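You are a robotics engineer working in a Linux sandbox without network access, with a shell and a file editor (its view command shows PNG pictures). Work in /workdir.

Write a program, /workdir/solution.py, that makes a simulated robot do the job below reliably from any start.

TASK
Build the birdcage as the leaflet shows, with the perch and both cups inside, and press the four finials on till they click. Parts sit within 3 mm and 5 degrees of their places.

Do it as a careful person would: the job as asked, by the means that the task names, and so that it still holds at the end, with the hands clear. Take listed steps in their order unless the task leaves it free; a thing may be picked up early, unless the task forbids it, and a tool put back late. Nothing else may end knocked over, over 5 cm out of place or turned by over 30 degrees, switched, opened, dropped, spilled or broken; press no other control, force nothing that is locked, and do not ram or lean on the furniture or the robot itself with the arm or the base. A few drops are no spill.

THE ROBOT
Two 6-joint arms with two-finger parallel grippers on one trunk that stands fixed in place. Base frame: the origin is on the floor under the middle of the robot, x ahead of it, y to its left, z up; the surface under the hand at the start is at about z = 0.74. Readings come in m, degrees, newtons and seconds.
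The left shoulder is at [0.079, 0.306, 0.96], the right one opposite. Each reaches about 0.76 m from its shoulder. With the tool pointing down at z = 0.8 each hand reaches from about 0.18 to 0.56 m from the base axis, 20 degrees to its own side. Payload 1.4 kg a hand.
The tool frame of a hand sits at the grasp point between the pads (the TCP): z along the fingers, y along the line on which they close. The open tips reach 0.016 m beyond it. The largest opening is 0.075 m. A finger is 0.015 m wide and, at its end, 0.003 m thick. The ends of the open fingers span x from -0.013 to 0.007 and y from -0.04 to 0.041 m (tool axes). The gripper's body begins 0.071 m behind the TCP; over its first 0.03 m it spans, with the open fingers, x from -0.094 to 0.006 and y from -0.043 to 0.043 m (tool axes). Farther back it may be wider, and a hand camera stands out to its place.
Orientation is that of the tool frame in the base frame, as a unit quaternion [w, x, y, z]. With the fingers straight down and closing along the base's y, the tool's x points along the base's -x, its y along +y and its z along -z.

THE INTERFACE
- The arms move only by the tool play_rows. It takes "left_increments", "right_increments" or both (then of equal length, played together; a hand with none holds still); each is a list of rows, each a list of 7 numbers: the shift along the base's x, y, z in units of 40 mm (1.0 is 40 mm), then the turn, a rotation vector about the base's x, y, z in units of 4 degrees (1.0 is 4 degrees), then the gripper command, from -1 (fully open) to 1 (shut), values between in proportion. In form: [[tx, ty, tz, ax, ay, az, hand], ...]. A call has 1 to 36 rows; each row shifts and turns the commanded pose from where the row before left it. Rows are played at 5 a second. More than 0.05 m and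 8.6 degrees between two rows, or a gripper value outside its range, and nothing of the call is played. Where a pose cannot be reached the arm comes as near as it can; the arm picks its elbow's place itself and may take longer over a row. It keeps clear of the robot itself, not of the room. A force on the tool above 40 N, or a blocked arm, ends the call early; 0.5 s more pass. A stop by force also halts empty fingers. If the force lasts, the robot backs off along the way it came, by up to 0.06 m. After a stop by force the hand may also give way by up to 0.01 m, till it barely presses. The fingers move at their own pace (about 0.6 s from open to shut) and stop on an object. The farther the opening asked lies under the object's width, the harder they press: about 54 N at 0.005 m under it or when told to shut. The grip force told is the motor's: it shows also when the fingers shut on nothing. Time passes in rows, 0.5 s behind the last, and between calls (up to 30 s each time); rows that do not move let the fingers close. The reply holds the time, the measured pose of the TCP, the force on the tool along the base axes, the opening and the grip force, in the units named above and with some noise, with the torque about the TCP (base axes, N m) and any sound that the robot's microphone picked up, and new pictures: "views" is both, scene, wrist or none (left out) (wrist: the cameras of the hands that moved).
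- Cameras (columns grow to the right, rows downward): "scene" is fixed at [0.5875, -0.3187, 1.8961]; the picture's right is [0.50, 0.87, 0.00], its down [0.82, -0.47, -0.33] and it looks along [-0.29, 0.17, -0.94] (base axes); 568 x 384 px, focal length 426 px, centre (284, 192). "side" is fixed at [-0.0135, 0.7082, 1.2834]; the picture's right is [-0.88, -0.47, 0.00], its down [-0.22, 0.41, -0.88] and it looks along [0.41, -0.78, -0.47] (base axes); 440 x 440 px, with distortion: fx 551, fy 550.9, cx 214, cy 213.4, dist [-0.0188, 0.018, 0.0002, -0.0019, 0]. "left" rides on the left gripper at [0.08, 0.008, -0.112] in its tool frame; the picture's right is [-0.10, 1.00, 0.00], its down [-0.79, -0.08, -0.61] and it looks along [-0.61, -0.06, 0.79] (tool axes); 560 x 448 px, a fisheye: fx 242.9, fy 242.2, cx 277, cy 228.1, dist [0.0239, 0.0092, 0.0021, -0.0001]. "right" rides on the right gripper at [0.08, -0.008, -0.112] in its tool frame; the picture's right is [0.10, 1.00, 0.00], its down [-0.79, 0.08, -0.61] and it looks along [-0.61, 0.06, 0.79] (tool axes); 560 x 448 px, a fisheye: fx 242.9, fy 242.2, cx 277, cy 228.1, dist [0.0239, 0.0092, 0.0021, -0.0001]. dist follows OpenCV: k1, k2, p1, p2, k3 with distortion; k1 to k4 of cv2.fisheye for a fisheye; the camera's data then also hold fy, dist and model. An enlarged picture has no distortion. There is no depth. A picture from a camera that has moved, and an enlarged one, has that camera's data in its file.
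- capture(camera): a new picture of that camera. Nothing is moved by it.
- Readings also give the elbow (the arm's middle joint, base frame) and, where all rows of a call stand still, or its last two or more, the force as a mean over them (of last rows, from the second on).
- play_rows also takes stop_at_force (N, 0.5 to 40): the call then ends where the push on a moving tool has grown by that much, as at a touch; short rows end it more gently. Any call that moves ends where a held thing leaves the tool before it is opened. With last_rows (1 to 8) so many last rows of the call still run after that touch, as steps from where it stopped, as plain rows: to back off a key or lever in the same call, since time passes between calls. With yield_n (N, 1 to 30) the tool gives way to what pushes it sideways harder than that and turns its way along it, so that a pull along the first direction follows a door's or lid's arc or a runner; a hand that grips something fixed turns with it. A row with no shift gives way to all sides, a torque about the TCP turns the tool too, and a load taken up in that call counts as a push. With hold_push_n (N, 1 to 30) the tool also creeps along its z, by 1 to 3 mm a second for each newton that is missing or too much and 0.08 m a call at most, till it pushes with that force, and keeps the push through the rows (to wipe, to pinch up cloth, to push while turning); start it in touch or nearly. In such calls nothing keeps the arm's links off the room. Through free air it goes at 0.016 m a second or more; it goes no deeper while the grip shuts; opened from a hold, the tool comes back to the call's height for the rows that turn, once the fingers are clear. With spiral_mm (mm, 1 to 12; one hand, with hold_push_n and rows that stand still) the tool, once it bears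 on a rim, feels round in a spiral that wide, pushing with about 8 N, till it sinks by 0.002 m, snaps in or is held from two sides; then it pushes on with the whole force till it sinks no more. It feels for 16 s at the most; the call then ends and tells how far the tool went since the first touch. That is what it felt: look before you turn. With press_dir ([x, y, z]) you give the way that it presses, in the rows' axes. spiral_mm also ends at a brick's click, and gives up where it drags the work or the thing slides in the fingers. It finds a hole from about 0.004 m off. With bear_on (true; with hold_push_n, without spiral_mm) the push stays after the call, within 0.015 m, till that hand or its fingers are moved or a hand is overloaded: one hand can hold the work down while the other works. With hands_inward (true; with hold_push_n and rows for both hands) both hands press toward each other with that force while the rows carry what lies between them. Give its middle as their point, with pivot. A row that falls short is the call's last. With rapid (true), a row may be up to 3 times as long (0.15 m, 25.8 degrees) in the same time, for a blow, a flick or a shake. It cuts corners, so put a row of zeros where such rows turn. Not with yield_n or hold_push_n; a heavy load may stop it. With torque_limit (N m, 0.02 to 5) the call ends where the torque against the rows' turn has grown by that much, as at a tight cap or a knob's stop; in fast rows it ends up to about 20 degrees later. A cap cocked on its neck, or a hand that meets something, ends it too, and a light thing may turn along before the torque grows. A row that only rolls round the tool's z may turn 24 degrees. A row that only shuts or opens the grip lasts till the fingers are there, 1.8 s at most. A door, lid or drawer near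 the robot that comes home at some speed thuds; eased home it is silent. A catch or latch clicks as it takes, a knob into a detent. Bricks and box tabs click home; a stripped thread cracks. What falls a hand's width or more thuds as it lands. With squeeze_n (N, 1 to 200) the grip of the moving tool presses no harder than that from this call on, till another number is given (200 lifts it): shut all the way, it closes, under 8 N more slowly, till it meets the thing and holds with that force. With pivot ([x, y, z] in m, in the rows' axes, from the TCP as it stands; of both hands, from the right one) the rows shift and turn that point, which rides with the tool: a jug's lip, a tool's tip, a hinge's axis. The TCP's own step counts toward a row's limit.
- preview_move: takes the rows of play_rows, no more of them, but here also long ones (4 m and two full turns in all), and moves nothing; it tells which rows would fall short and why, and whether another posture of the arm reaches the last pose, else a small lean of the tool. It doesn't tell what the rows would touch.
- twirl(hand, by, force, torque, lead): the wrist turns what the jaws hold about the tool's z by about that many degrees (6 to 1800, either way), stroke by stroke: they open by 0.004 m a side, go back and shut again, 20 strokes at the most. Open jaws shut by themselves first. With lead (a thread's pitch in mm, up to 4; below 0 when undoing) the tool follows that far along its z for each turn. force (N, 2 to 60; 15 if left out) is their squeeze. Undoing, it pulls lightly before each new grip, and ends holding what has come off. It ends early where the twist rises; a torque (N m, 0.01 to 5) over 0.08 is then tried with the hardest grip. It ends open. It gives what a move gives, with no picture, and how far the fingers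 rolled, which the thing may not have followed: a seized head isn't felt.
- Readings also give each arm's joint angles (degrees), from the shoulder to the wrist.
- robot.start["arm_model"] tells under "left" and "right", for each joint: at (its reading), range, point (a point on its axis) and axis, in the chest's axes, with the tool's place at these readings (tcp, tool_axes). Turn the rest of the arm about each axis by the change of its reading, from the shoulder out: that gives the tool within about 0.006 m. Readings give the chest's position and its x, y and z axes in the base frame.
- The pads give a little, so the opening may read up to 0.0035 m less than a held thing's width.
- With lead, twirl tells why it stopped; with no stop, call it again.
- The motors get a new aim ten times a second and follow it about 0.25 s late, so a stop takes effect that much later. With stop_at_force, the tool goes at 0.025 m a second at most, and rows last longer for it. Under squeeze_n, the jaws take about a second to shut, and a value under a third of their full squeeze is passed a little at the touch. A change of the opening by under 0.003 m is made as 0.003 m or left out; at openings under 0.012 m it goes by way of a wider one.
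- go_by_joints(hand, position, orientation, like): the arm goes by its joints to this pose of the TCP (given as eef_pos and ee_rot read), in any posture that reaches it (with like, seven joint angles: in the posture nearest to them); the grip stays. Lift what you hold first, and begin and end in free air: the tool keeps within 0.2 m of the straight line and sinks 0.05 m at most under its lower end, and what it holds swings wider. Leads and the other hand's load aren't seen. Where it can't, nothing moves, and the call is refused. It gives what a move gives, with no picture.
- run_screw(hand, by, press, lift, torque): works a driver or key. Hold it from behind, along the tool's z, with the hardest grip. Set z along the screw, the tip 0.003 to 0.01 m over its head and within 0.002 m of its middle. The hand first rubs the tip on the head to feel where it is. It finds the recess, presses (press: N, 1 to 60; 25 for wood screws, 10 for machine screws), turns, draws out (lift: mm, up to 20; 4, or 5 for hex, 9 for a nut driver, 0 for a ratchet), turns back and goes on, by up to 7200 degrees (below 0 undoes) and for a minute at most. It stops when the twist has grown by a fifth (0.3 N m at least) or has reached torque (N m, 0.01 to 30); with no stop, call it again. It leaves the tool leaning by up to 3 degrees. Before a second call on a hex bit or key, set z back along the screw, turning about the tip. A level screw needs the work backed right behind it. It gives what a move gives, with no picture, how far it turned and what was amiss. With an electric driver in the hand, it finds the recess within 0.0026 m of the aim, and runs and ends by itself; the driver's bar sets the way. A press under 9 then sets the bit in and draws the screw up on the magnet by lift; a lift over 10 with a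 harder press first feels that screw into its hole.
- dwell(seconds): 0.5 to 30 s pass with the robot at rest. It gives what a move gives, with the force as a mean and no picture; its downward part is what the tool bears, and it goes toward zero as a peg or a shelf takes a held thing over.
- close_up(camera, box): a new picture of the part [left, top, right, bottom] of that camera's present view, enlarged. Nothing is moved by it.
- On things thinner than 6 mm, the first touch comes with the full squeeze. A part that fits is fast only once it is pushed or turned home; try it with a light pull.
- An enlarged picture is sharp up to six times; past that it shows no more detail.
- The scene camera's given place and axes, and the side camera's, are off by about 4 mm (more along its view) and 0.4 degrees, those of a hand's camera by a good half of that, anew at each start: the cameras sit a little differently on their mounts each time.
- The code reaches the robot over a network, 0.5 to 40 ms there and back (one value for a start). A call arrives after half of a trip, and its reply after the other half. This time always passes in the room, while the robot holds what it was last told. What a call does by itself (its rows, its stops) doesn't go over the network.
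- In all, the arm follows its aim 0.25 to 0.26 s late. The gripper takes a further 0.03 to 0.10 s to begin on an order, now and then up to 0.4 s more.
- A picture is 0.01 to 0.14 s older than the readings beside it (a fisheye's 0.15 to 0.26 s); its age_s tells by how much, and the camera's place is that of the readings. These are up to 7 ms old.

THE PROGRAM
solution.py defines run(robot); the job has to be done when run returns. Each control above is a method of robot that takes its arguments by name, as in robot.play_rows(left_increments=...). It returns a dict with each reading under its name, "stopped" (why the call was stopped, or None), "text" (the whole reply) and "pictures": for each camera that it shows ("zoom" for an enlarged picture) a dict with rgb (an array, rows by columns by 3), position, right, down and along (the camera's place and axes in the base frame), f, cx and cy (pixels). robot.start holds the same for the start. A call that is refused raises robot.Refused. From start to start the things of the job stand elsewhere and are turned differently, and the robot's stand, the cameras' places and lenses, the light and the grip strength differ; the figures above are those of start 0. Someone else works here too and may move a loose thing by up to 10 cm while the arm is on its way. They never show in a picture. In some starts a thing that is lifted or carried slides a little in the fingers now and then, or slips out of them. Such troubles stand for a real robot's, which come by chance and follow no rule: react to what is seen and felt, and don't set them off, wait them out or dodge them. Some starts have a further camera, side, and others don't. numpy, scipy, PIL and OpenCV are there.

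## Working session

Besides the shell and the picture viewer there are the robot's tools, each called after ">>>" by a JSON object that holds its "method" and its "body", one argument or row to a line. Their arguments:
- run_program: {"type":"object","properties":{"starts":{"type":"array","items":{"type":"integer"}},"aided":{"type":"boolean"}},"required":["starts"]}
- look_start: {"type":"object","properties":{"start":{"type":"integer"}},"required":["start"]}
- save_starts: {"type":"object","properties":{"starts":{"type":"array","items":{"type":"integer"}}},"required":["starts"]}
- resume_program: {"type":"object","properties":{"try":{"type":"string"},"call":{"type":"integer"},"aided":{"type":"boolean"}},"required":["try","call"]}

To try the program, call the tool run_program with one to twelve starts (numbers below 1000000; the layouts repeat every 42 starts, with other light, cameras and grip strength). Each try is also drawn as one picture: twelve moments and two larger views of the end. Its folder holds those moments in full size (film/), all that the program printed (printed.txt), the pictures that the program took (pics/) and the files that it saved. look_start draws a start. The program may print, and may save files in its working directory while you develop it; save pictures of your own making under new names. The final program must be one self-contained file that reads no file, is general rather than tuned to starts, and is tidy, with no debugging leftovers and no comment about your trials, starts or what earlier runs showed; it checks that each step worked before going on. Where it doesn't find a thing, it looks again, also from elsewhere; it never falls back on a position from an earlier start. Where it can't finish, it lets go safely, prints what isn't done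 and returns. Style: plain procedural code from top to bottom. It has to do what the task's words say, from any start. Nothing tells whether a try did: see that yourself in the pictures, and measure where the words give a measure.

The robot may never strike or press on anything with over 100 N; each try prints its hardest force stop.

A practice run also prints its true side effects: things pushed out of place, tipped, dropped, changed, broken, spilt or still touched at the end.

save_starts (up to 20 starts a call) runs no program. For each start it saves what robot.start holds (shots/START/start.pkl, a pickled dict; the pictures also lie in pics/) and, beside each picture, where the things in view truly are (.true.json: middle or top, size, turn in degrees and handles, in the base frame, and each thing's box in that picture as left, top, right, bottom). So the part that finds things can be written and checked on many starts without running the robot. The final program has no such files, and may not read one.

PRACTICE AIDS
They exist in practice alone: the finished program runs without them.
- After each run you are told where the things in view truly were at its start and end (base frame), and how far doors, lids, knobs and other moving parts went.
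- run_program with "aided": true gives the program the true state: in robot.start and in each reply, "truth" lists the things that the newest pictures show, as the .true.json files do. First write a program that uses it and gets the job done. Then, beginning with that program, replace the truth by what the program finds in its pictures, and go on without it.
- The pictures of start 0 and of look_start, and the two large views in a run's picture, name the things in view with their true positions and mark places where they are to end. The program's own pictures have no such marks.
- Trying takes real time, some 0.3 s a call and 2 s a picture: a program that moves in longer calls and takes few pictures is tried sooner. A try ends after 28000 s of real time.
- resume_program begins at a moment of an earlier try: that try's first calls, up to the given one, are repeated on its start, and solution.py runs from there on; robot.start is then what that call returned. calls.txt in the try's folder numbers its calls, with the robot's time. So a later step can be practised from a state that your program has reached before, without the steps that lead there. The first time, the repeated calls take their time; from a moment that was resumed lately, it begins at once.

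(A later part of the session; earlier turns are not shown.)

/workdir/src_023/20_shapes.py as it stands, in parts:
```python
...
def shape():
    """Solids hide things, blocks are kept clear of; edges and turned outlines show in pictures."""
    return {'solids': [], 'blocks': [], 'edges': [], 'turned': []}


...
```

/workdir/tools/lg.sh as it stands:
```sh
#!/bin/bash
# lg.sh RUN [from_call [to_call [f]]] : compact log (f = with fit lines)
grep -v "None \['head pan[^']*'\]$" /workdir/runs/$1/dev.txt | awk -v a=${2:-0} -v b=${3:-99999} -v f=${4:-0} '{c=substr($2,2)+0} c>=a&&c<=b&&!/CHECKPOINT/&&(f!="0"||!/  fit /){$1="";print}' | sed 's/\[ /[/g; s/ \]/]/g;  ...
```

```bash
cd /workdir; W=170 tools/lg.sh 023_start105 451 640 f | cut -c1-170 | head -170; ls runs/023_start105/pics | sed -n '1,3p'; ls runs/023_start105/pics | wc -l
```

```text
#451 fit 297 locate<see_cage ['floor'] x1 share .61 n 1767 [-.2 -0 .1] [0 -0 0]
#451 fit 298 seen<check_seat ['long panel'] x1 share .42 n 251 [-.2 .5 -0] [.4 -.1 -0]
#451 fit 299 seen<<genexpr> ['long panel'] x1 share .41 n 253 [-.2 1.3 .6] [1.3 -.2 -.1]
#451 fit 300 seen<<genexpr> ['long panel'] x1 share .40 n 253 [-.2 1.3 .6] [1.3 -.2 -.1]
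#451 fit 301 seen<<genexpr> ['long panel'] x1 share .40 n 256 [-.2 1.3 .6] [1.3 -.3 -.2]
#451 SITS long panel
#451 TAKE short panel 1 left 3.83 [4 3 132 11 -3 3]>[-50 -6 136 23 -21 35] to [231 56 764]/-90
#454 fit 302 locate<see ['short panel'] x1 share .83 n 1026 [-.4 1.4 -.1] [-0 0 -.2]
#456 fit 303 locate<see ['short panel'] x1 share .85 n 182 [-1.7 -1.2 .1] [.2 -0 .4]
#462 held .007 [-.5 -.2 -3.2]
#464 WATCH True [33 3 99 59 40 -69] eye [241 117 265]
#465 fit 304 locate<see_cage ['floor'] x1 share .55 n 1949 [-.6 7.6 1.2] [.9 -0 .7]
#465 fit 305 locate<see_cage ['floor'] x1 share .55 n 1949 [-.7 7.9 1.1] [1 -0 .7]
#465 fit 306 locate<see_cage ['floor'] x1 share .55 n 1949 [-.7 8 1.1] [1 -0 .8]
#465 fit 307 locate<see_cage ['floor'] x1 share .55 n 1949 [-.7 7.9 1.1] [1 -0 .8]
#466 fit 308 locate<see_cage ['floor'] x1 share .65 n 1142 [-.3 -3.6 -.1] [-.2 .1 -.2]
#466 fit 309 seen<see_load ['short panel'] x2 share .67 n 325 [-1.7 -3.1 -.4] [-.5 .7 -.3]
#466 fit 310 seen<<genexpr> ['short panel'] x2 share .66 n 325 [-1.7 -3.1 1.7] [-.5 .7 -.3]
#466 fit 311 seen<<genexpr> ['short panel'] x2 share .67 n 327 [-1.7 -3.1 9.3] [-.4 .7 -.3]
#466 fit 312 seen<<genexpr> ['short panel'] x2 share .52 n 340 [-1.6 -.2 12.3] [3.3 .2 -.3]
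#466 SLID short panel 1 [-1.7 -3.1 -.4] [-.5 .7 -.3]
#469 fit 313 locate<see_cage ['floor'] x2 share .57 n 2286 [.4 -1.7 -.4] [-.4 -0 -.4]
#469 fit 314 locate<see_cage ['floor'] x2 share .58 n 2286 [.4 -1.7 -.5] [-.4 -0 -.4]
#469 fit 315 locate<see_cage ['floor'] x2 share .58 n 2285 [.4 -1.7 -.5] [-.4 -0 -.4]
#469 fit 316 locate<see_cage ['floor'] x2 share .58 n 2285 [.4 -1.7 -.5] [-.4 -0 -.4]
#471 fit 317 locate<see_cage ['floor'] x2 share .63 n 1407 [-1 -.6 -.6] [0 -0 -0]
#471 fit 318 seen<see_load ['short panel'] x4 share .56 n 420 [0 .2 -.7] [-1.2 .3 -.1]
#471 fit 319 seen<<genexpr> ['short panel'] x4 share .50 n 414 [.2 .2 3] [-.3 .1 -.1]
#471 fit 320 seen<<genexpr> ['short panel'] x4 share .51 n 414 [.2 .2 11] [-.3 .1 -.1]
#471 fit 321 seen<<genexpr> ['short panel'] x4 share .39 n 531 [-.3 1.8 -1.3] [-.5 .3 0]
#471 fit 322 miss<g ['post'] x4 share .67 n 672 [0 .1 0] [0 -0 .2]
#471 miss [.77 .59 0] ['post 3'] [.7 .6 28.2] [-1.3 .3 -0] F [-.7 1.7 -2.5]
#482 fit 323 locate<see_cage ['floor'] x2 share .55 n 2208 [0 -.7 .2] [-0 -0 -.3]
#482 fit 324 locate<see_cage ['floor'] x2 share .56 n 2207 [.1 -.8 .3] [-0 -.1 -.2]
#482 fit 325 locate<see_cage ['floor'] x2 share .56 n 2207 [.2 -.8 .4] [-0 -.1 -.2]
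#482 fit 326 locate<see_cage ['floor'] x2 share .55 n 2206 [.2 -.8 .3] [-0 -.1 -.2]
#484 fit 327 locate<see_cage ['floor'] x2 share .64 n 1377 [.5 .9 .7] [-0 -.1 .4]
#484 fit 328 seen<see_load ['short panel'] x4 share .56 n 494 [.2 -.2 .8] [1.2 -.2 .3]
#484 fit 329 seen<<genexpr> ['short panel'] x4 share .47 n 489 [.1 -.6 4.2] [.8 -.1 .3]
#484 fit 330 seen<<genexpr> ['short panel'] x4 share .54 n 495 [.2 -.1 10.9] [1.4 -.2 .3]
#484 fit 331 seen<<genexpr> ['short panel'] x4 share .42 n 556 [.2 2 .8] [1.4 -.2 .3]
#484 fit 332 miss<g ['post'] x4 share .65 n 630 [-.1 .5 .1] [.2 0 .3]
#484 miss [-.11 .4 -0] ['post 3'] [-.2 .4 -7] [1.3 -.1 0] F [1.2 -.8 1.2]
#484 IN [-.2 .4 -7] [1.3 -.1 0] F [1.2 -.8 1.2]
#486 fit 333 locate<see_cage ['floor'] x2 share .54 n 2124 [.3 .3 -.3] [-0 -0 .2]
#486 fit 334 locate<see_cage ['floor'] x2 share .54 n 2123 [.3 .4 -.5] [-0 0 .2]
#486 fit 335 locate<see_cage ['floor'] x2 share .54 n 2124 [.2 .6 -.6] [0 0 .2]
#486 fit 336 locate<see_cage ['floor'] x2 share .54 n 2124 [.2 .5 -.5] [-0 0 .2]
#488 fit 337 locate<see_cage ['floor'] x2 share .59 n 1606 [-0 -.5 0] [-.1 .1 -.1]
#488 fit 338 locate<see_cage ['floor'] x2 share .60 n 1605 [-.2 -.5 .2] [-.1 .1 -.2]
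#488 fit 339 locate<see_cage ['floor'] x2 share .62 n 1605 [-.8 -.5 .7] [-.1 .4 -.2]
#488 fit 340 locate<see_cage ['floor'] x2 share .61 n 1606 [-.6 -.5 .5] [-.1 .3 -.2]
#488 fit 341 seen<see_load ['short panel'] x4 share .62 n 543 [.1 .8 -.1] [.2 -.3 -.2]
#488 fit 342 seen<<genexpr> ['short panel'] x4 share .62 n 543 [.1 .8 1.9] [.2 -.3 -.2]
#488 fit 343 seen<<genexpr> ['short panel'] x4 share .61 n 543 [.1 .8 9.9] [.2 -.3 -.2]
#488 fit 344 seen<<genexpr> ['short panel'] x4 share .46 n 581 [.4 2.9 .1] [.2 -.4 -.2]
#488 fit 345 miss<g ['post'] x4 share .64 n 528 [-.1 .2 -.1] [.1 .1 -.1]
#488 miss [-.48 2.19 0] ['post 4'] [-.4 2.2 4.8] [1.6 -.4 -.2] F [1.2 -.8 1.2]
#493 fit 346 locate<see_cage ['floor'] x2 share .54 n 2102 [.1 .1 -.1] [0 0 -.1]
#493 fit 347 locate<see_cage ['floor'] x2 share .54 n 2109 [.1 .4 -.4] [0 0 0]
#493 fit 348 locate<see_cage ['floor'] x2 share .54 n 2110 [-0 .6 -.5] [.1 .1 0]
#493 fit 349 locate<see_cage ['floor'] x2 share .54 n 2109 [0 .5 -.4] [.1 .1 0]
#495 fit 350 locate<see_cage ['floor'] x2 share .64 n 1550 [-.9 -.7 .1] [-0 .2 -.1]
#495 fit 351 seen<see_load ['short panel'] x4 share .58 n 549 [.6 .3 .7] [-.2 -.2 .1]
#495 fit 352 seen<<genexpr> ['short panel'] x4 share .58 n 549 [.6 .4 2.7] [-.1 -.2 .1]
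#495 fit 353 seen<<genexpr> ['short panel'] x4 share .59 n 549 [.6 .4 10.7] [-.1 -.2 .1]
#495 fit 354 seen<<genexpr> ['short panel'] x4 share .44 n 573 [.4 2.3 .5] [-0 .1 0]
#495 fit 355 miss<g ['post'] x4 share .63 n 504 [-.1 .2 0] [.1 .1 0]
#495 miss [.82 1.13 -0] ['post 4'] [.9 1.2 -6.1] [.2 -.9 .2] F [-2 1.9 -2.8]
#495 IN [.9 1.2 -6.1] [.2 -.9 .2] F [-2 1.9 -2.8]
#502 fit 356 locate<see_cage ['floor'] x2 share .53 n 2282 [0 .2 -.1] [0 -0 -.1]
#502 fit 357 locate<see_cage ['floor'] x2 share .53 n 2282 [-0 .3 -.3] [0 0 -.1]
#502 fit 358 locate<see_cage ['floor'] x2 share .53 n 2283 [-.1 .4 -.4] [.1 0 -.1]
#502 fit 359 locate<see_cage ['floor'] x2 share .53 n 2283 [-0 .4 -.4] [.1 0 -.1]
#502 fit 360 seen<see_load ['short panel'] x2 share .52 n 233 [.7 -1.4 -.8] [-.2 .1 .3]
#502 fit 361 seen<<genexpr> ['short panel'] x2 share .55 n 223 [1 2.4 2] [-.4 .3 .4]
#502 fit 362 seen<<genexpr> ['short panel'] x2 share .55 n 200 [0 4.7 7.5] [1.4 -.2 -.5]
#502 fit 363 seen<<genexpr> ['short panel'] x2 share .53 n 102 [-8.1 1.9 2.3] [.8 2.6 -.1]
#502 miss [-.29 -1.61 -0] [-.3 -1.6 -1.6] [-.4 -.1 .4] F [.4 2.2 11.8]
#502 LETGO short panel 1 [-.3 -1.6 -1.6] [-.4 -.1 .4] [.4 2.2 11.8]
#506 fit 364 locate<see_cage ['floor'] x1 share .54 n 1978 [0 -.1 -0] [0 -0 .2]
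#506 fit 365 locate<see_cage ['floor'] x1 share .54 n 1979 [0 -0 -.1] [0 -0 .2]
#506 fit 366 locate<see_cage ['floor'] x1 share .54 n 1979 [0 .1 -.1] [.1 0 .2]
#506 fit 367 locate<see_cage ['floor'] x1 share .54 n 1979 [0 .1 -.1] [.1 0 .2]
#506 fit 368 seen<check_seat ['short panel'] x1 share .49 n 167 [1.1 .2 -0] [0 -.3 -.4]
#506 fit 369 seen<<genexpr> ['short panel'] x1 share .55 n 197 [1.3 -.1 3.1] [-.9 .6 .7]
#506 fit 370 seen<<genexpr> ['short panel'] x1 share .54 n 169 [-0 1.1 1.9] [.7 .8 -.8]
#506 fit 371 seen<<genexpr> ['short panel'] x1 share .53 n 164 [0 .8 1.9] [.4 .8 -.7]
#506 TROUBLE the short panel 1 does not sit right
#507 TAKE short panel 1 right 3.43 [60 10 126 1 19 -25]>[40 34 91 19 31 -43] to [412 57 764]/-90
#510 fit 372 locate<see ['short panel'] x1 share .65 n 79 [-2.9 .8 .4] [0 -.1 -1.2]
#512 fit 373 locate<see ['short panel'] x1 share .74 n 15 [0 -.1 -.1] [0 0 1.3]
#515 held .007 [0 .8 -1.7]
#517 WATCH True [-62 -23 122 43 29 -37] eye [-76 -288 270]
#518 fit 374 locate<see_cage ['floor'] x1 share .62 n 1627 [4.5 -3.6 .8] [-.1 -.2 -1.1]
#519 fit 375 locate<see_cage ['floor'] x1 share .68 n 799 [7.8 2.8 .8] [.2 -.3 -.5]
#519 fit 376 seen<see_load ['short panel'] x2 share .65 n 235 [-.7 .6 -1] [1.5 .3 .2]
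#519 fit 377 seen<<genexpr> ['short panel'] x2 share .65 n 235 [-.6 .8 1] [1.5 .1 .4]
#519 fit 378 seen<<genexpr> ['short panel'] x2 share .65 n 236 [-.6 .8 8.9] [1.5 .1 .4]
#519 fit 379 seen<<genexpr> ['short panel'] x2 share .52 n 306 [-1.5 2.5 -4.1] [2.9 .8 .1]
#522 fit 380 locate<see_cage ['floor'] x2 share .62 n 1847 [.4 .4 -1.1] [0 .2 .2]
#524 fit 381 locate<see_cage ['floor'] x2 share .71 n 915 [1.4 -.3 .1] [.3 -0 -.2]
#524 fit 382 seen<see_load ['short panel'] x4 share .53 n 353 [.1 -.5 .6] [.3 .1 -.2]
#524 fit 383 seen<<genexpr> ['short panel'] x4 share .51 n 352 [0 -.7 3] [-.2 .1 .1]
#524 fit 384 seen<<genexpr> ['short panel'] x4 share .51 n 352 [.1 -.7 11.1] [-0 -.2 .1]
#524 fit 385 seen<<genexpr> ['short panel'] x4 share .52 n 428 [-.5 1 -.4] [.2 .3 .1]
#524 fit 386 miss<g ['post'] x4 share .68 n 557 [0 -.1 -.1] [0 0 -.7]
#524 miss [-.78 -.67 0] ['post 1'] [-.6 -.8 26] [-.6 0 -.3] F [2.6 2.3 1.4]
#535 fit 387 locate<see_cage ['floor'] x2 share .61 n 1755 [.2 -.1 .1] [-0 -0 -0]
#537 fit 388 locate<see_cage ['floor'] x2 share .67 n 1068 [.6 .2 0] [0 -.1 -.1]
#537 fit 389 seen<see_load ['short panel'] x4 share .57 n 431 [.6 -.2 .9] [0 -.3 .1]
#537 fit 390 seen<<genexpr> ['short panel'] x4 share .58 n 430 [.7 -.2 2.9] [-0 -.4 0]
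#537 fit 391 seen<<genexpr> ['short panel'] x4 share .59 n 429 [.7 -.2 10.9] [0 -.5 0]
#537 fit 392 seen<<genexpr> ['short panel'] x4 share .49 n 494 [-.2 1.5 -.4] [.2 .4 .1]
#537 fit 393 miss<g ['post'] x4 share .66 n 551 [.1 .1 -0] [.1 -0 -.4]
#537 miss [.18 -1.02 -0] ['post 1'] [.2 -1.2 -7.1] [-.7 -.1 .2] F [1.6 2.4 .2]
#537 IN [.2 -1.2 -7.1] [-.7 -.1 .2] F [1.6 2.4 .2]
#539 fit 394 locate<see_cage ['floor'] x2 share .61 n 1787 [-.1 .1 .2] [-0 -0 -0]
#541 fit 395 locate<see_cage ['floor'] x2 share .66 n 947 [.1 -.1 0] [-0 0 -0]
#541 fit 396 seen<see_load ['short panel'] x4 share .60 n 454 [.1 0 -.3] [.4 -.1 .3]
#541 fit 397 seen<<genexpr> ['short panel'] x4 share .60 n 454 [.1 0 1.7] [.4 -.1 .3]
#541 fit 398 seen<<genexpr> ['short panel'] x4 share .61 n 453 [.1 -0 10.1] [.3 -.1 .3]
#541 fit 399 seen<<genexpr> ['short panel'] x4 share .56 n 501 [-.6 1.4 -1.6] [.3 .5 .1]
#541 fit 400 miss<g ['post'] x4 share .75 n 474 [.1 -.1 -0] [0 -0 -.4]
#541 miss [-.47 .16 0] ['post 2'] [-.4 0 .6] [-.3 -.2 .5] F [1.6 2.4 .2]
#546 fit 401 locate<see_cage ['floor'] x2 share .61 n 1767 [0 -0 .1] [-0 -0 0]
#548 fit 402 locate<see_cage ['floor'] x2 share .64 n 976 [-1 .2 .3] [0 .1 -0]
#548 fit 403 seen<see_load ['short panel'] x4 share .58 n 421 [.2 -.3 .8] [-.2 -.1 -0]
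#548 fit 404 seen<<genexpr> ['short panel'] x4 share .57 n 420 [.2 -.3 2.7] [-.3 -.1 -0]
#548 fit 405 seen<<genexpr> ['short panel'] x4 share .63 n 426 [.3 -.3 10.2] [-.3 -.2 0]
#548 fit 406 seen<<genexpr> ['short panel'] x4 share .49 n 461 [-.5 1 2.1] [-.2 .5 -.2]
#548 fit 407 miss<g ['post'] x4 share .77 n 462 [.2 .2 -0] [.1 -.1 .7]
#548 miss [.34 .96 -0] ['post 2'] [.5 .9 -8.5] [-.4 -.2 .1] F [3.6 2 0]
#548 IN [.5 .9 -8.5] [-.4 -.2 .1] F [3.6 2 0]
#556 fit 408 locate<see_cage ['floor'] x2 share .59 n 2010 [.2 .2 0] [-0 0 .1]
#556 fit 409 locate<see_cage ['floor'] x2 share .59 n 2012 [.1 .2 .1] [-0 0 .1]
#556 fit 410 locate<see_cage ['floor'] x2 share .59 n 2012 [.1 .2 .1] [-0 0 .1]
#556 fit 411 locate<see_cage ['floor'] x2 share .59 n 2012 [.1 .2 .1] [-0 0 .1]
#556 fit 412 seen<see_load ['short panel'] x2 share .68 n 289 [2 -1.5 .5] [-.5 -.1 -.7]
#556 fit 413 seen<<genexpr> ['short panel'] x2 share .68 n 289 [2.2 -1.6 2.3] [-.6 -.2 -.8]
#556 fit 414 seen<<genexpr> ['short panel'] x2 share .67 n 289 [2.7 -1.8 10] [-.7 -.4 -.9]
#556 fit 415 seen<<genexpr> ['short panel'] x2 share .65 n 290 [4.3 -2.2 18.9] [-1 -1.3 -1.3]
#556 miss [.32 -.36 -0] [.3 -.4 -.3] [.2 .2 -.5] F [-.2 -1 8.4]
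#556 LETGO short panel 1 [.3 -.4 -.3] [.2 .2 -.5] [-.2 -1 8.4]
#560 fit 416 locate<see_cage ['floor'] x1 share .59 n 1756 [.1 -.1 0] [0 -0 -0]
#560 fit 417 locate<see_cage ['floor'] x1 share .59 n 1756 [.1 -.1 0] [0 -0 -0]
#560 fit 418 locate<see_cage ['floor'] x1 share .59 n 1756 [.1 -.1 0] [0 -.1 -0]
#560 fit 419 locate<see_cage ['floor'] x1 share .59 n 1756 [.1 -.1 0] [0 -0 -0]
#560 fit 420 seen<check_seat ['short panel'] x1 share .62 n 227 [-0 -0 -.2] [.1 0 .2]
#560 SITS short panel 1
#560 TAKE short panel 2 left 3.75 [13 5 130 12 -9 12]>[-49 -5 135 23 -22 37] to [234 57 764]/-90
#563 fit 421 locate<see ['short panel'] x1 share .79 n 704 [-1.3 -1.1 .5] [.1 -0 .2]
#565 fit 422 locate<see ['short panel'] x1 share .85 n 182 [-.9 -1 .5] [.2 0 -0]
#568 held .007 [.5 .6 -1.8]
#570 WATCH True [32 4 98 59 40 -69] eye [241 119 267]
#571 fit 423 locate<see_cage ['floor'] x1 share .47 n 2070 [-1.4 3.7 .1] [.4 -.1 .3]
#571 fit 424 locate<see_cage ['floor'] x1 share .48 n 2070 [-1.4 4.1 -.1] [.5 -.1 .4]
#571 fit 425 locate<see_cage ['floor'] x1 share .48 n 2070 [-1.3 4.3 -.2] [.5 -.1 .4]
#571 fit 426 locate<see_cage ['floor'] x1 share .48 n 2070 [-1.3 4.2 -.1] [.5 -.1 .4]
#572 fit 427 locate<see_cage ['floor'] x1 share .57 n 1308 [3.2 -3.6 0] [-.4 0 -.4]
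#572 fit 428 locate<see_cage ['floor'] x1 share .57 n 1308 [3.1 -3.6 .1] [-.4 .1 -.4]
#572 fit 429 locate<see_cage ['floor'] x1 share .57 n 1308 [3 -3.5 .2] [-.4 .2 -.4]
#572 fit 430 locate<see_cage ['floor'] x1 share .57 n 1308 [3 -3.5 .1] [-.4 .2 -.4]
#572 fit 431 seen<see_load ['short panel'] x2 share .68 n 304 [-.7 -.4 -.4] [.1 .3 .1]
#572 fit 432 seen<<genexpr> ['short panel'] x2 share .67 n 304 [-.7 -.3 1.5] [.1 .3 .1]
#572 fit 433 seen<<genexpr> ['short panel'] x2 share .67 n 305 [-.7 -.1 9.2] [.3 .2 .1]
#572 fit 434 seen<<genexpr> ['short panel'] x2 share .52 n 322 [-.5 2.3 14.8] [2.8 -.1 .1]
#575 fit 435 locate<see_cage ['floor'] x2 share .47 n 2396 [.6 -1.2 -.8] [-.2 0 -.3]
#575 fit 436 locate<see_cage ['floor'] x2 share .48 n 2397 [.4 -.9 -1.2] [-.2 .1 -.3]
#575 fit 437 locate<see_cage ['floor'] x2 share .47 n 2399 [.4 -.7 -1.4] [-.2 .1 -.3]
000_left.json
000_left.png
000_right.json
766
```

```bash
cd /workdir; cat tools/dev.py | head -60; cat tools/pk.py | head -40; cat src/40_vision.py src/55_looking.py
```

```text
import glob,sys,pickle,time,json,os
sys.path.insert(0,'/workdir/tools')
for f in sorted(glob.glob('/workdir/src/*.py')): exec(compile(open(f).read(),f,'exec'))
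from mont import mont
from truth import truth
np.set_printoptions(precision=4,suppress=True,linewidth=200)
def draw(cam,bodies,others=(),scale=1,im=None,col=(255,0,255),meas=False):
    if im is None: im=cv2.resize(cam['rgb'][...,::-1].copy(),None,fx=scale,fy=scale,interpolation=cv2.INTER_CUBIC)
    e=expected_edges(cam,list(bodies),list(others)+cam.get('screens',[]),np.eye(6))
    if not len(e['pixels']): return im
    o,c=measure(cam,e,2)
    for p,oo,cc in zip(e['pixels'],o,c):
        k=col if not meas else ((0,255,0) if abs(oo)<.9 and cc>.4 else (0,0,255))
        x,y=((p+.5)*scale-.5).round().astype(int); im[max(y,0):y+1+(scale>1),max(x,0):x+1+(scale>1)]=k
    return im
_IDX={}
def refit(run,n):
    """inputs of fit number n of a run: cams,bodies,twists,others,wide,result"""
    run='/workdir/runs/'+run
    if run not in _IDX:
        _IDX[run]=(pickle.load(open(run+'/fits.pkl','rb')),{int(cv2.imread(f)[::4,::4].sum()):f for f in glob.glob(run+'/pics/*.png')})
    F,I=_IDX[run]; c,*rest=F[n]
    return ([dict(x,rgb=cv2.imread(I[x['sum']])[...,::-1].copy(),maps={}) for x in c],*rest)
"""pecks per entry, per part"""
import sys,re
for r in sys.argv[1:]:
    out=[];n=0
    for l in open(f'{r}/dev.txt'):
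        w=l.split()
        if len(w)<3: continue
        if w[2]=='TAKE': out.append(' '+w[3][:4]+':'); n=0
        elif w[2]=='miss': n+=1
        elif w[2]=='IN': out[-1]+=str(n)+','; n=0
        elif w[2]=='LETGO' and n: out[-1]+='h%d'%n; n=0
        elif w[2]=='TROUBLE' and out: out[-1]+='(%d)T'%n; n=0
    print(r[5:],''.join(o for o in out if o[-1]!=':'))
# ---------------------------------------------------------------- pictures

def camera(picture):
    """A picture with its camera's pose as a matrix."""
    T = np.eye(4)
    u, _, v = np.linalg.svd(np.array([picture['right'], picture['down'], picture['along']]).T)
    T[:3, :3], T[:3, 3] = u @ v, picture['position']
    return dict(picture, T=T, fy=picture.get('fy', picture['f']), model=picture.get('model'), maps={})


def bend(cam, theta):
    return theta * (1 + sum(k * theta ** (2 * i + 2) for i, k in enumerate(cam['dist'])))


def project(cam, points):
    p = (np.asarray(points) - cam['T'][:3, 3]) @ cam['T'][:3, :3]
    if cam['model'] == 'fisheye':
        r = np.hypot(p[..., 0], p[..., 1]) + 1e-12
        xy = p[..., :2] * (bend(cam, np.arctan2(r, p[..., 2])) / r)[..., None]
    else:
        xy = p[..., :2] / np.maximum(p[..., 2:], 1e-4)
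    return xy * [cam['f'], cam['fy']] + [cam['cx'] - 0.5, cam['cy'] - 0.5]


def ray(cam, pixels):
    xy = (np.asarray(pixels, float) - [cam['cx'] - 0.5, cam['cy'] - 0.5]) / [cam['f'], cam['fy']]
    r = norm(xy)[..., None] + 1e-12
    theta = np.arctan(r)
    if cam['model'] == 'fisheye':
        theta = r
        for _ in range(6):
            theta = theta * r / bend(cam, theta)
    return np.concatenate([xy / r * np.sin(theta), np.cos(theta)], -1) @ cam['T'][:3, :3].T


def on_level(cam, pixels, z):
    d = ray(cam, pixels)
    return cam['T'][:3, 3] + d * (z - cam['T'][2, 3]) / np.minimum(d[..., 2:], -1e-6)


def in_frame(cam, pixels, border=3):
    rows, columns = cam['rgb'].shape[:2]
    inside = (pixels > border).all(-1) & (pixels < [columns - 1 - border, rows - 1 - border]).all(-1)
    if cam['model'] == 'fisheye':
        inside &= norm(pixels - [cam['cx'], cam['cy']]) < 272 - border
    return inside


def colour_map(cam, colour):
    """How well each pixel fits a material's colour, from 0 to 1."""
    if colour not in cam['maps']:
        if 'hsv' not in cam['maps']:
            smooth = cv2.GaussianBlur(cam['rgb'].astype(np.float32), (0, 0), 0.8)
            cam['maps']['hsv'] = cv2.cvtColor(smooth / 255, cv2.COLOR_RGB2HSV)
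        hue, saturation, value = cv2.split(cam['maps']['hsv'])
        middle, width, soft, least, most, darkest, brightest = HUES[colour]
        like = np.clip((width - np.abs(wrap(hue - middle, 360))) / soft + 1, 0, 1)
        like *= np.clip(np.minimum(saturation - least, most - saturation) / 0.1 + 1, 0, 1)
        like *= np.clip(np.minimum(value / darkest, brightest / (value + 1e-3)) * 2 - 1, 0, 1)
        cam['maps'][colour] = like.astype(np.float32)
    return cam['maps'][colour]


def toned(cam):
    """The picture on a scale that gives edges in the shade their due."""
    if 'toned' not in cam['maps']:
        cam['maps']['toned'] = cv2.GaussianBlur(np.sqrt(cam['rgb'].astype(np.float32) + 6), (0, 0), 0.7)
    return cam['maps']['toned']


def sample(image, pixels):
    flat = pixels.reshape(len(pixels), -1, 2).astype(np.float32)
    values = cv2.remap(image, flat[..., 0], flat[..., 1], cv2.INTER_LINEAR, borderMode=cv2.BORDER_REPLICATE)
    return values.reshape(pixels.shape[:-1] + image.shape[2:])


# ---------------------------------------------------------------- fitting shapes to pictures

def hidden(eye, points, bodies, grow=-0.25 * MM):
    """Which points the bodies, as (shape, pose), hide from the eye."""
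    result = np.zeros(len(points), bool)
    for part, T in bodies:
        back = inv(T)
        start = apply(back, eye)
        way = apply(back, points) - start
        length2 = (way * way).sum(1)
        for s in part['solids']:
            to = s['middle'] - start
            along = np.clip(way @ to / length2, 0, 1)
            near = np.nonzero((norm(along[:, None] * way - to) < s['radius'] + abs(grow)) & ~result)[0]
            if len(near):
                height = s['planes'][:, :3] @ start + s['planes'][:, 3] - grow - part.get('blur', 0)
                rate = way[near] @ s['planes'][:, :3].T
                t = -height / np.where(np.abs(rate) < 1e-12, 1e-12, rate)
                first = np.where(rate < 0, t, 0).max(1)
                last = np.where(rate >= 0, t, 1).min(1)
                result[near] = (first < last) & (first < 1) & (first > 0)
    return result


def outline_points(eye, part, T):
    """Points of a body's edges that face the eye: place, tangent, way into the material, colour."""
    e = apply(inv(T), eye)
    p, tangent, n1, n2, colour = np.split(part['edges'], [3, 6, 9, 12], 1)
    view = unit(e - p)
    f1, f2 = (view * n1).sum(1), (view * n2).sum(1)
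    front, back = np.where((f1 > f2)[:, None], n1, n2), np.where((f1 > f2)[:, None], n2, n1)
    inward = -unit(back - front * (back * front).sum(1, keepdims=True))
    blunt = (n1 * n2).sum(1) > 0.8      # such an edge shows only as an outline
    rows = [np.c_[p, tangent, inward, colour][np.where(blunt, f1 * f2 < 0, np.maximum(f1, f2) > 0.08)]]
    middle, axis, r, nr, nz, colour = np.split(part['turned'], [3, 6, 7, 8, 9], 1)
    height = ((e - middle) * axis).sum(1, keepdims=True)
    across = e - middle - height * axis
    cosine = (r - nz * height / np.maximum(nr, 1e-6)) / (norm(across)[:, None] + 1e-9)
    sine = np.sqrt(np.maximum(1 - cosine ** 2, 0))
    for sign in (1, -1):
        out = unit(across) * cosine + np.cross(axis, unit(across)) * sine * sign
        p, normal = middle + r * out, nr * out + nz * axis
        rows.append(np.c_[p, unit(np.cross(normal, e - p)), -normal, colour][sine[:, 0] > 0.1])
    rows = np.vstack(rows)
    rows[:, :3] = apply(T, rows[:, :3])
    rows[:, 3:6], rows[:, 6:9] = rows[:, 3:6] @ T[:3, :3].T, rows[:, 6:9] @ T[:3, :3].T
    return rows


def expected_edges(cam, bodies, others, twists):
    """Where a picture should show the bodies' edges, and how the twists would move them."""
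    eye = cam['T'][:3, 3]
    rows = np.vstack([outline_points(eye, part, T) for part, T in bodies])
    rows = rows[in_frame(cam, project(cam, rows[:, :3]))]
    rows = rows[~hidden(eye, rows[:, :3], bodies + others)]
    p = rows[:, :3]
    pixels = project(cam, p)
    slope = np.stack([project(cam, p + 1e-5 * a) - pixels for a in (X, Y, Z)], -1) / 1e-5
    along = np.einsum('nij,nj->ni', slope, rows[:, 3:6])
    across = unit(along)[:, ::-1] * [1, -1]
    across *= np.sign(np.einsum('nij,nj,ni->n', slope, rows[:, 6:9], across) + 1e-12)[:, None]
    motion = twists[None, :, :3] + np.cross(twists[None, :, 3:], p[:, None])
    keep = norm(along) > 0.2 * np.linalg.norm(slope, axis=(1, 2))
    return {'pixels': pixels[keep], 'across': across[keep], 'colour': rows[keep, 9].astype(int),
            'moves': np.einsum('nij,nmj->nim', slope, motion)[keep]}


def edge_maps(cam, colour, level):
    """For 16 directions, how strong an edge with this colour on its inner side lies near each spot."""
    key = (colour, level)
    if key not in cam['maps']:
        if level == 0:
            gx, gy = (cv2.Sobel(toned(cam), cv2.CV_32F, *d, scale=0.125) for d in ((1, 0), (0, 1)))
            xx, xy, yy = (gx * gx).sum(-1), (gx * gy).sum(-1), (gy * gy).sum(-1)
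            total, like, maps = xx + yy + 1e-9, colour_map(cam, COLOURS[colour]), []
            broad = np.sqrt(sum((cv2.GaussianBlur(g, (0, 0), 2.5) ** 2).sum(-1) for g in (gx, gy)))
            sharp = np.maximum(np.sqrt(total) - broad, 0) * 1.5
            strength = sharp ** 2 / (sharp ** 2 + FAINT ** 2)
            for c, s in zip(np.cos(np.arange(16) * np.pi / 8), np.sin(np.arange(16) * np.pi / 8)):
                share = (c * c * xx + 2 * c * s * xy + s * s * yy) / total
                inner = np.roll(like, (-round(2 * s), -round(2 * c)), (0, 1))
                outer = np.roll(like, (round(2 * s), round(2 * c)), (0, 1))
                share *= share
                maps.append(cv2.convertScaleAbs(strength * share * share * (0.1 + inner * (0.9 - 0.3 * outer)),
                                                alpha=FULL_EDGE))
        else:
            finer = edge_maps(cam, colour, level - 1)
            maps = [cv2.dilate(m, np.ones((2, 2)), anchor=(0, 0))[::2, ::2].copy() for m in finer['sharp']]
        soft = [cv2.scaleAdd(m, 0.3, cv2.GaussianBlur(cv2.dilate(m, np.ones((3, 3))), (0, 0), 0.8)) for m in maps]
        cam['maps'][key] = {'sharp': maps, 'soft': np.array(soft)}
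    return cam['maps'][key]


def match(cam, e, pick, guesses, level):
    """For each guess of the twists' amounts, how many of the picked edges then lie on the picture's."""
    score = np.zeros(len(guesses))
    for colour in np.unique(e['colour'][pick]):
        k = pick[e['colour'][pick] == colour]
        maps = edge_maps(cam, colour, level)['soft']
        bins = np.round(np.arctan2(e['across'][k, 1], e['across'][k, 0]) / (np.pi / 8)).astype(int) % 16
        u, v = (np.clip((e['pixels'][k, i] + 0.5 + guesses @ e['moves'][k, i].T) / 2 ** level,
                        0, maps.shape[2 - i] - 1).astype(int) for i in (0, 1))
        score += maps[bins, v, u].sum(1) / FULL_EDGE
    return score


def search(views, count=600):
    """The amounts of the twists that lay the expected edges best on the pictures' edges."""
    picks = [RNG.permutation(len(e['pixels']))[:260] for _, e in views]
    moves = np.vstack([np.einsum('ni,nim->nm', e['across'][k], e['moves'][k]) for (_, e), k in zip(views, picks)])
    metric = moves.T @ moves / len(moves)
    size = len(metric)
    top = int(np.clip(np.log2(np.sqrt(np.trace(metric)) / 1.5 + 1e-9), 0, 4))
    guesses = np.vstack([np.zeros(size), RNG.normal(size=(3 * count, size)) * 1.2])
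    for level in [top] + list(range(top, -1, -1)) + [0]:
        score = -0.004 * (guesses ** 2).sum(1)
        score += sum(match(cam, e, pick, guesses, level) for (cam, e), pick in zip(views, picks)) / len(moves)
        best = guesses[np.argsort(-score)[:count // 15]]
        spread = np.linalg.cholesky(inv(metric * size / (1.3 * 2 ** level) ** 2 + 3 * np.eye(size)))
        steps = RNG.normal(size=(count, size)) @ spread.T * RNG.uniform(0.3, 1.2, (count, 1))
        guesses = np.vstack([best, best[(RNG.random(count) ** 2 * len(best)).astype(int)] + steps])
    return best[0]


def measure(cam, e, span):
    """How far across each expected edge the picture's edge lies (pixels), and how clear it is."""
    steps = np.arange(-span - 4, span + 4.1, 0.5)
    along = e['across'][:, ::-1] * [1, -1]
    spots = e['pixels'][:, None] + steps[:, None] * e['across'][:, None]
    profile = sum(sample(toned(cam), spots + k * along[:, None]) for k in (-2, -1, 0, 1, 2)) / 5
    slope = norm(profile[:, 2:] - profile[:, :-2])
    inner = np.zeros(spots.shape[:2])
    for colour in np.unique(e['colour']):
        k = e['colour'] == colour
        inner[k] = sample(colour_map(cam, COLOURS[colour]), spots[k] + 2 * e['across'][k, None])
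    a, b, c = slope[:, 5:-7], slope[:, 6:-6], slope[:, 7:-5]
    sharp = np.maximum(b - np.minimum(slope[:, :-12], slope[:, 12:]), 0) * 1.2
    offset = steps[7:-7] + 0.25 * (a - c) / np.minimum(a - 2 * b + c, -1e-9)
    clear = ((b >= a) & (b > c)) * sharp ** 2 / (sharp ** 2 + FAINT ** 2) * (0.25 + 0.75 * inner[:, 7:-7])
    pick = (clear * b ** 0.3 * np.exp(-(steps[7:-7] / span) ** 2)).argmax(1)
    rows = np.arange(len(pick))
    return np.clip(offset[rows, pick], -span - 1, span + 1), clear[rows, pick]


def fit(cams, bodies, twists, others=()):
    """Move the bodies together, along the twists, onto their edges in the pictures.

    Gives the motion, the share of the edges that were found, their number and what is still unsure."""
    amounts, size = np.zeros(len(twists)), len(twists)
    result = {'move': np.eye(4), 'share': 0.0, 'count': 0, 'unsure': twists, 'twist': np.zeros(6)}
    for span in (0, 0, 3, 2, 1.5, 1.5):        # two wide searches, then ever closer measurements
        move = twist(amounts @ twists)
        moved = [(part, move @ T) for part, T in bodies]
        views = [(cam, expected_edges(cam, moved, list(others) + cam.get('screens', []), twists)) for cam in cams]
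        views = [(cam, e) for cam, e in views if len(e['pixels']) > 3]
        if sum(len(e['pixels']) for _, e in views) < 12:
            return result
        if span == 0:
            scale = 0.35 if amounts.any() else 1.0
            amounts = amounts + scale * search([(cam, dict(e, moves=e['moves'] * scale)) for cam, e in views])
            continue
        offset, clear = np.hstack([measure(cam, e, span) for cam, e in views])
        moves = np.vstack([np.einsum('ni,nim->nm', e['across'], e['moves']) for _, e in views])
        step = np.zeros(size)
        for width in (span, span / 2, span / 3, span / 3):
            weight = clear / (1 + ((offset - moves @ step) / width) ** 2) ** 2 / PIXEL_NOISE ** 2
            information = (moves.T * weight) @ moves + np.eye(size)
            step = np.linalg.solve(information, moves.T @ (weight * offset) - amounts)
        amounts = amounts + step
    found = clear * (np.abs(offset - moves @ step) < 0.9)
    return {'move': twist(amounts @ twists), 'share': found.mean(), 'count': len(found), 'twist': amounts @ twists,
            'unsure': np.linalg.cholesky(inv(information)).T @ twists}


# ---------------------------------------------------------------- looking with a hand's camera

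def enlarged(robot, name, cam, points):
    """A close-up of a camera's view that holds these points."""
    pixels = project(cam, points)
    rows, columns = cam['rgb'].shape[:2]
    aspect, least = (np.array([columns / rows, 1]), 26) if name == 'scene' else (np.ones(2), 42)
    half = min(max((np.ptp(pixels, axis=0) / aspect).max() / 2 + 6, least), rows / 2.7) * aspect
    middle = np.clip((pixels.min(0) + pixels.max(0)) / 2, half, [columns, rows] - half)
    reply = robot.close_up(camera=name, box=[int(v) for v in (*(middle - half), *(middle + half))])
    return dict(camera(reply['pictures']['zoom']), T=cam['T'], screens=cam['screens'])


def corners_of(bodies):
    return np.vstack([apply(T, s['corners']) for part, T in bodies for s in part['solids']])


def mount(hand, cams):
    """Give pictures of a hand the camera's true place, and the fingers and other arm as screens."""
    arm, tool = ARMS[hand], true_tool(hand)
    fingers = dict(finger_shape(arm['opening'] / MM / 2), blur=1.5 * MM)
    for cam in cams:
        cam.update(T=tool @ arm['mount'], screens=[(fingers, tool)] + arm_bodies(other(hand)))
    return cams


def snapshot(robot, hand):
    cam = camera(robot.capture(camera=hand)['pictures'][hand])
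    ARMS[hand]['read'] = cam['T'] @ inv(ARMS[hand]['told mount'])
    return mount(hand, [cam])[0]


def find_mount(hand, picture):
    """Where a hand's camera really sits, from the open fingers in its picture."""
    arm, cam = ARMS[hand], camera(picture)
    arm['told mount'] = cam['T'] = inv(arm['read']) @ cam['T']
    fits = [fit([cam], [(finger_shape(37.45), np.eye(4))], freedom(cam['T'], [2.5] * 3, [0.25] * 3)) for _ in range(3)]
    arm['mount'] = inv(max(fits, key=lambda f: f['share'])['move']) @ cam['T']


def error_slopes(hand):
    """The twist of the true tool for a unit of each error."""
    e, back = ARMS[hand]['error'], inv(true_tool(hand))
    moves = [true_tool(hand, error=e + 1e-6 * step) @ back for step in np.eye(len(e))]
    return np.array([np.r_[T[:3, 3], T[2, 1], T[0, 2], T[1, 0]] for T in moves]).T / 1e-6


def forget_nearby(hand):
    """What was learnt about the error nearby fades as the arm moves on."""
    arm, q = ARMS[hand], joints(hand, ARMS[hand]['read'])
    keep = np.r_[np.ones(18), [np.exp(-norm(q - arm['looked from']) - 0.01)] * 6]
    arm['error'] = arm['error'] * keep
    arm['doubt'] = arm['doubt'] * np.outer(keep, keep) + np.diag((1 - keep ** 2) * ERROR_SPREAD ** 2)
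    arm['looked from'] = q


def locate(hand, cams, names, slack, least=0.4):
    """Fit things to a hand's pictures, and share the correction between the arm's errors and their place.

    Slack is how far (mm) the things may have slid on the table, all together."""
    arm = ARMS[hand]
    forget_nearby(hand)
    mount(hand, cams)
    bodies, slopes = bodies_of(names), error_slopes(hand)
    middle = corners_of(bodies).mean(0)
    size = norm((corners_of(bodies) - middle)[:, :2]).max()
    own = freedom(shift(middle), (slack, slack, 0), (0, 0, min(slack * MM / size / DEG, 15)))
    spread = slopes @ arm['doubt'] @ slopes.T + own.T @ own
    twists = np.linalg.cholesky(spread).T
    screens = [PLATFORM] + bodies_of(name for name in THINGS if name not in names)
    screens += load_bodies(hand) + load_bodies(other(hand))
    found = fit(cams, bodies, twists, screens)
    for scale in (1.6, 3, 2.2):
        wider = fit(cams, bodies, twists * scale, screens) if found['share'] < 0.6 else found
        found = wider if wider['share'] > found['share'] + 0.015 * scale else found
    if found['share'] < least:
        return False
    seen = np.linalg.solve(spread, found['twist'])
    slid = twist(own.T @ own @ seen)
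    tool = slid @ inv(found['move']) @ true_tool(hand)
    gain = arm['doubt'] @ slopes.T @ inv(spread)
    arm['error'] = arm['error'] - arm['doubt'] @ slopes.T @ seen
    arm['doubt'] = arm['doubt'] - gain @ (spread - found['unsure'].T @ found['unsure']) @ gain.T
    for _ in range(2):
        rest = inv(true_tool(hand)) @ tool
        arm['error'][18:] += np.r_[rest[:3, 3], rotation_of(rest)]
    for name in names:
        THINGS[name] = slid @ THINGS[name]
    mount(hand, cams)
    return True


def viewpoints(hand, point, distances, room, tilts=(-15, 0, 15, 30, 45)):
    """Clear postures from which the hand looks at a point."""
    poses = [shift(point) @ pointing(yaw, tilt) @ shift(0, 0, -d) for yaw in np.arange(24) * 15 * DEG
             for tilt in np.array(tilts) * DEG for d in distances]
    q = posture(hand, np.array(poses))
    q = q[leeway(q) > 10 * DEG]
    return q[room_for(hand, q, WIDEST, surroundings(hand)) > room] if len(q) else q


def calibrate(robot, hand, sights):
    """Learn an arm's errors by looking at things whose places are known, from postures far apart."""
    used = []
    for names, slack in sights:
        options = viewpoints(hand, corners_of(bodies_of(names)).mean(0), (0.15, 0.2, 0.25), 0.045)
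        options = options[np.abs(options[:, 5]) < 75 * DEG]
        if len(options):
            apart = np.min([norm((options - q) * [1, 1, 1, 1, 1, 0.5]) for q in used], 0) if used else leeway(options)
            travel(robot, hand, options[apart.argmax()])
            if locate(hand, [snapshot(robot, hand)], names, slack):
                used.append(aimed(hand))
    if not used:
        lose('floor')
```

```bash
cd /workdir; cat > tools/mont.py <<'E'
"""mont.py RUN out.png scale n1 n2 ... : montage of fit pictures (n or n:x0,y0,x1,y1)"""
import sys,cv2,numpy as np
run,out,sc=sys.argv[1],sys.argv[2],float(sys.argv[3]); ims=[]
for a in sys.argv[4:]:
    n,_,box=a.partition(':')
    im=cv2.imread('/workdir/runs/%s/f%04d.jpg'%(run,int(n)))
    if box: x0,y0,x1,y1=map(int,box.split(',')); im=im[y0:y1,x0:x1]
    im=cv2.resize(im,None,fx=sc,fy=sc,interpolation=cv2.INTER_CUBIC if sc>1 else cv2.INTER_AREA)
    im=(255*(im/255.)**.75).astype(np.uint8)
    cv2.putText(im,n,(4,16),0,.55,(255,255,0),2); ims.append(im)
rows=[[]]
for im in ims:
    if sum(i.shape[1] for i in rows[-1])+im.shape[1]>1700 and rows[-1]: rows.append([])
    rows[-1].append(im)
R=[np.hstack([cv2.copyMakeBorder(i,0,max(j.shape[0] for j in r)-i.shape[0],0,0,0) for i in r]) for r in rows]
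W=max(r.shape[1] for r in R)
cv2.imwrite(out,np.vstack([cv2.copyMakeBorder(r,0,0,0,W-r.shape[1],0) for r in R]))
E
python3 tools/mont.py 023_start105 my/a.png 1.5 368 369 372 374
```

```text
(no output)
```

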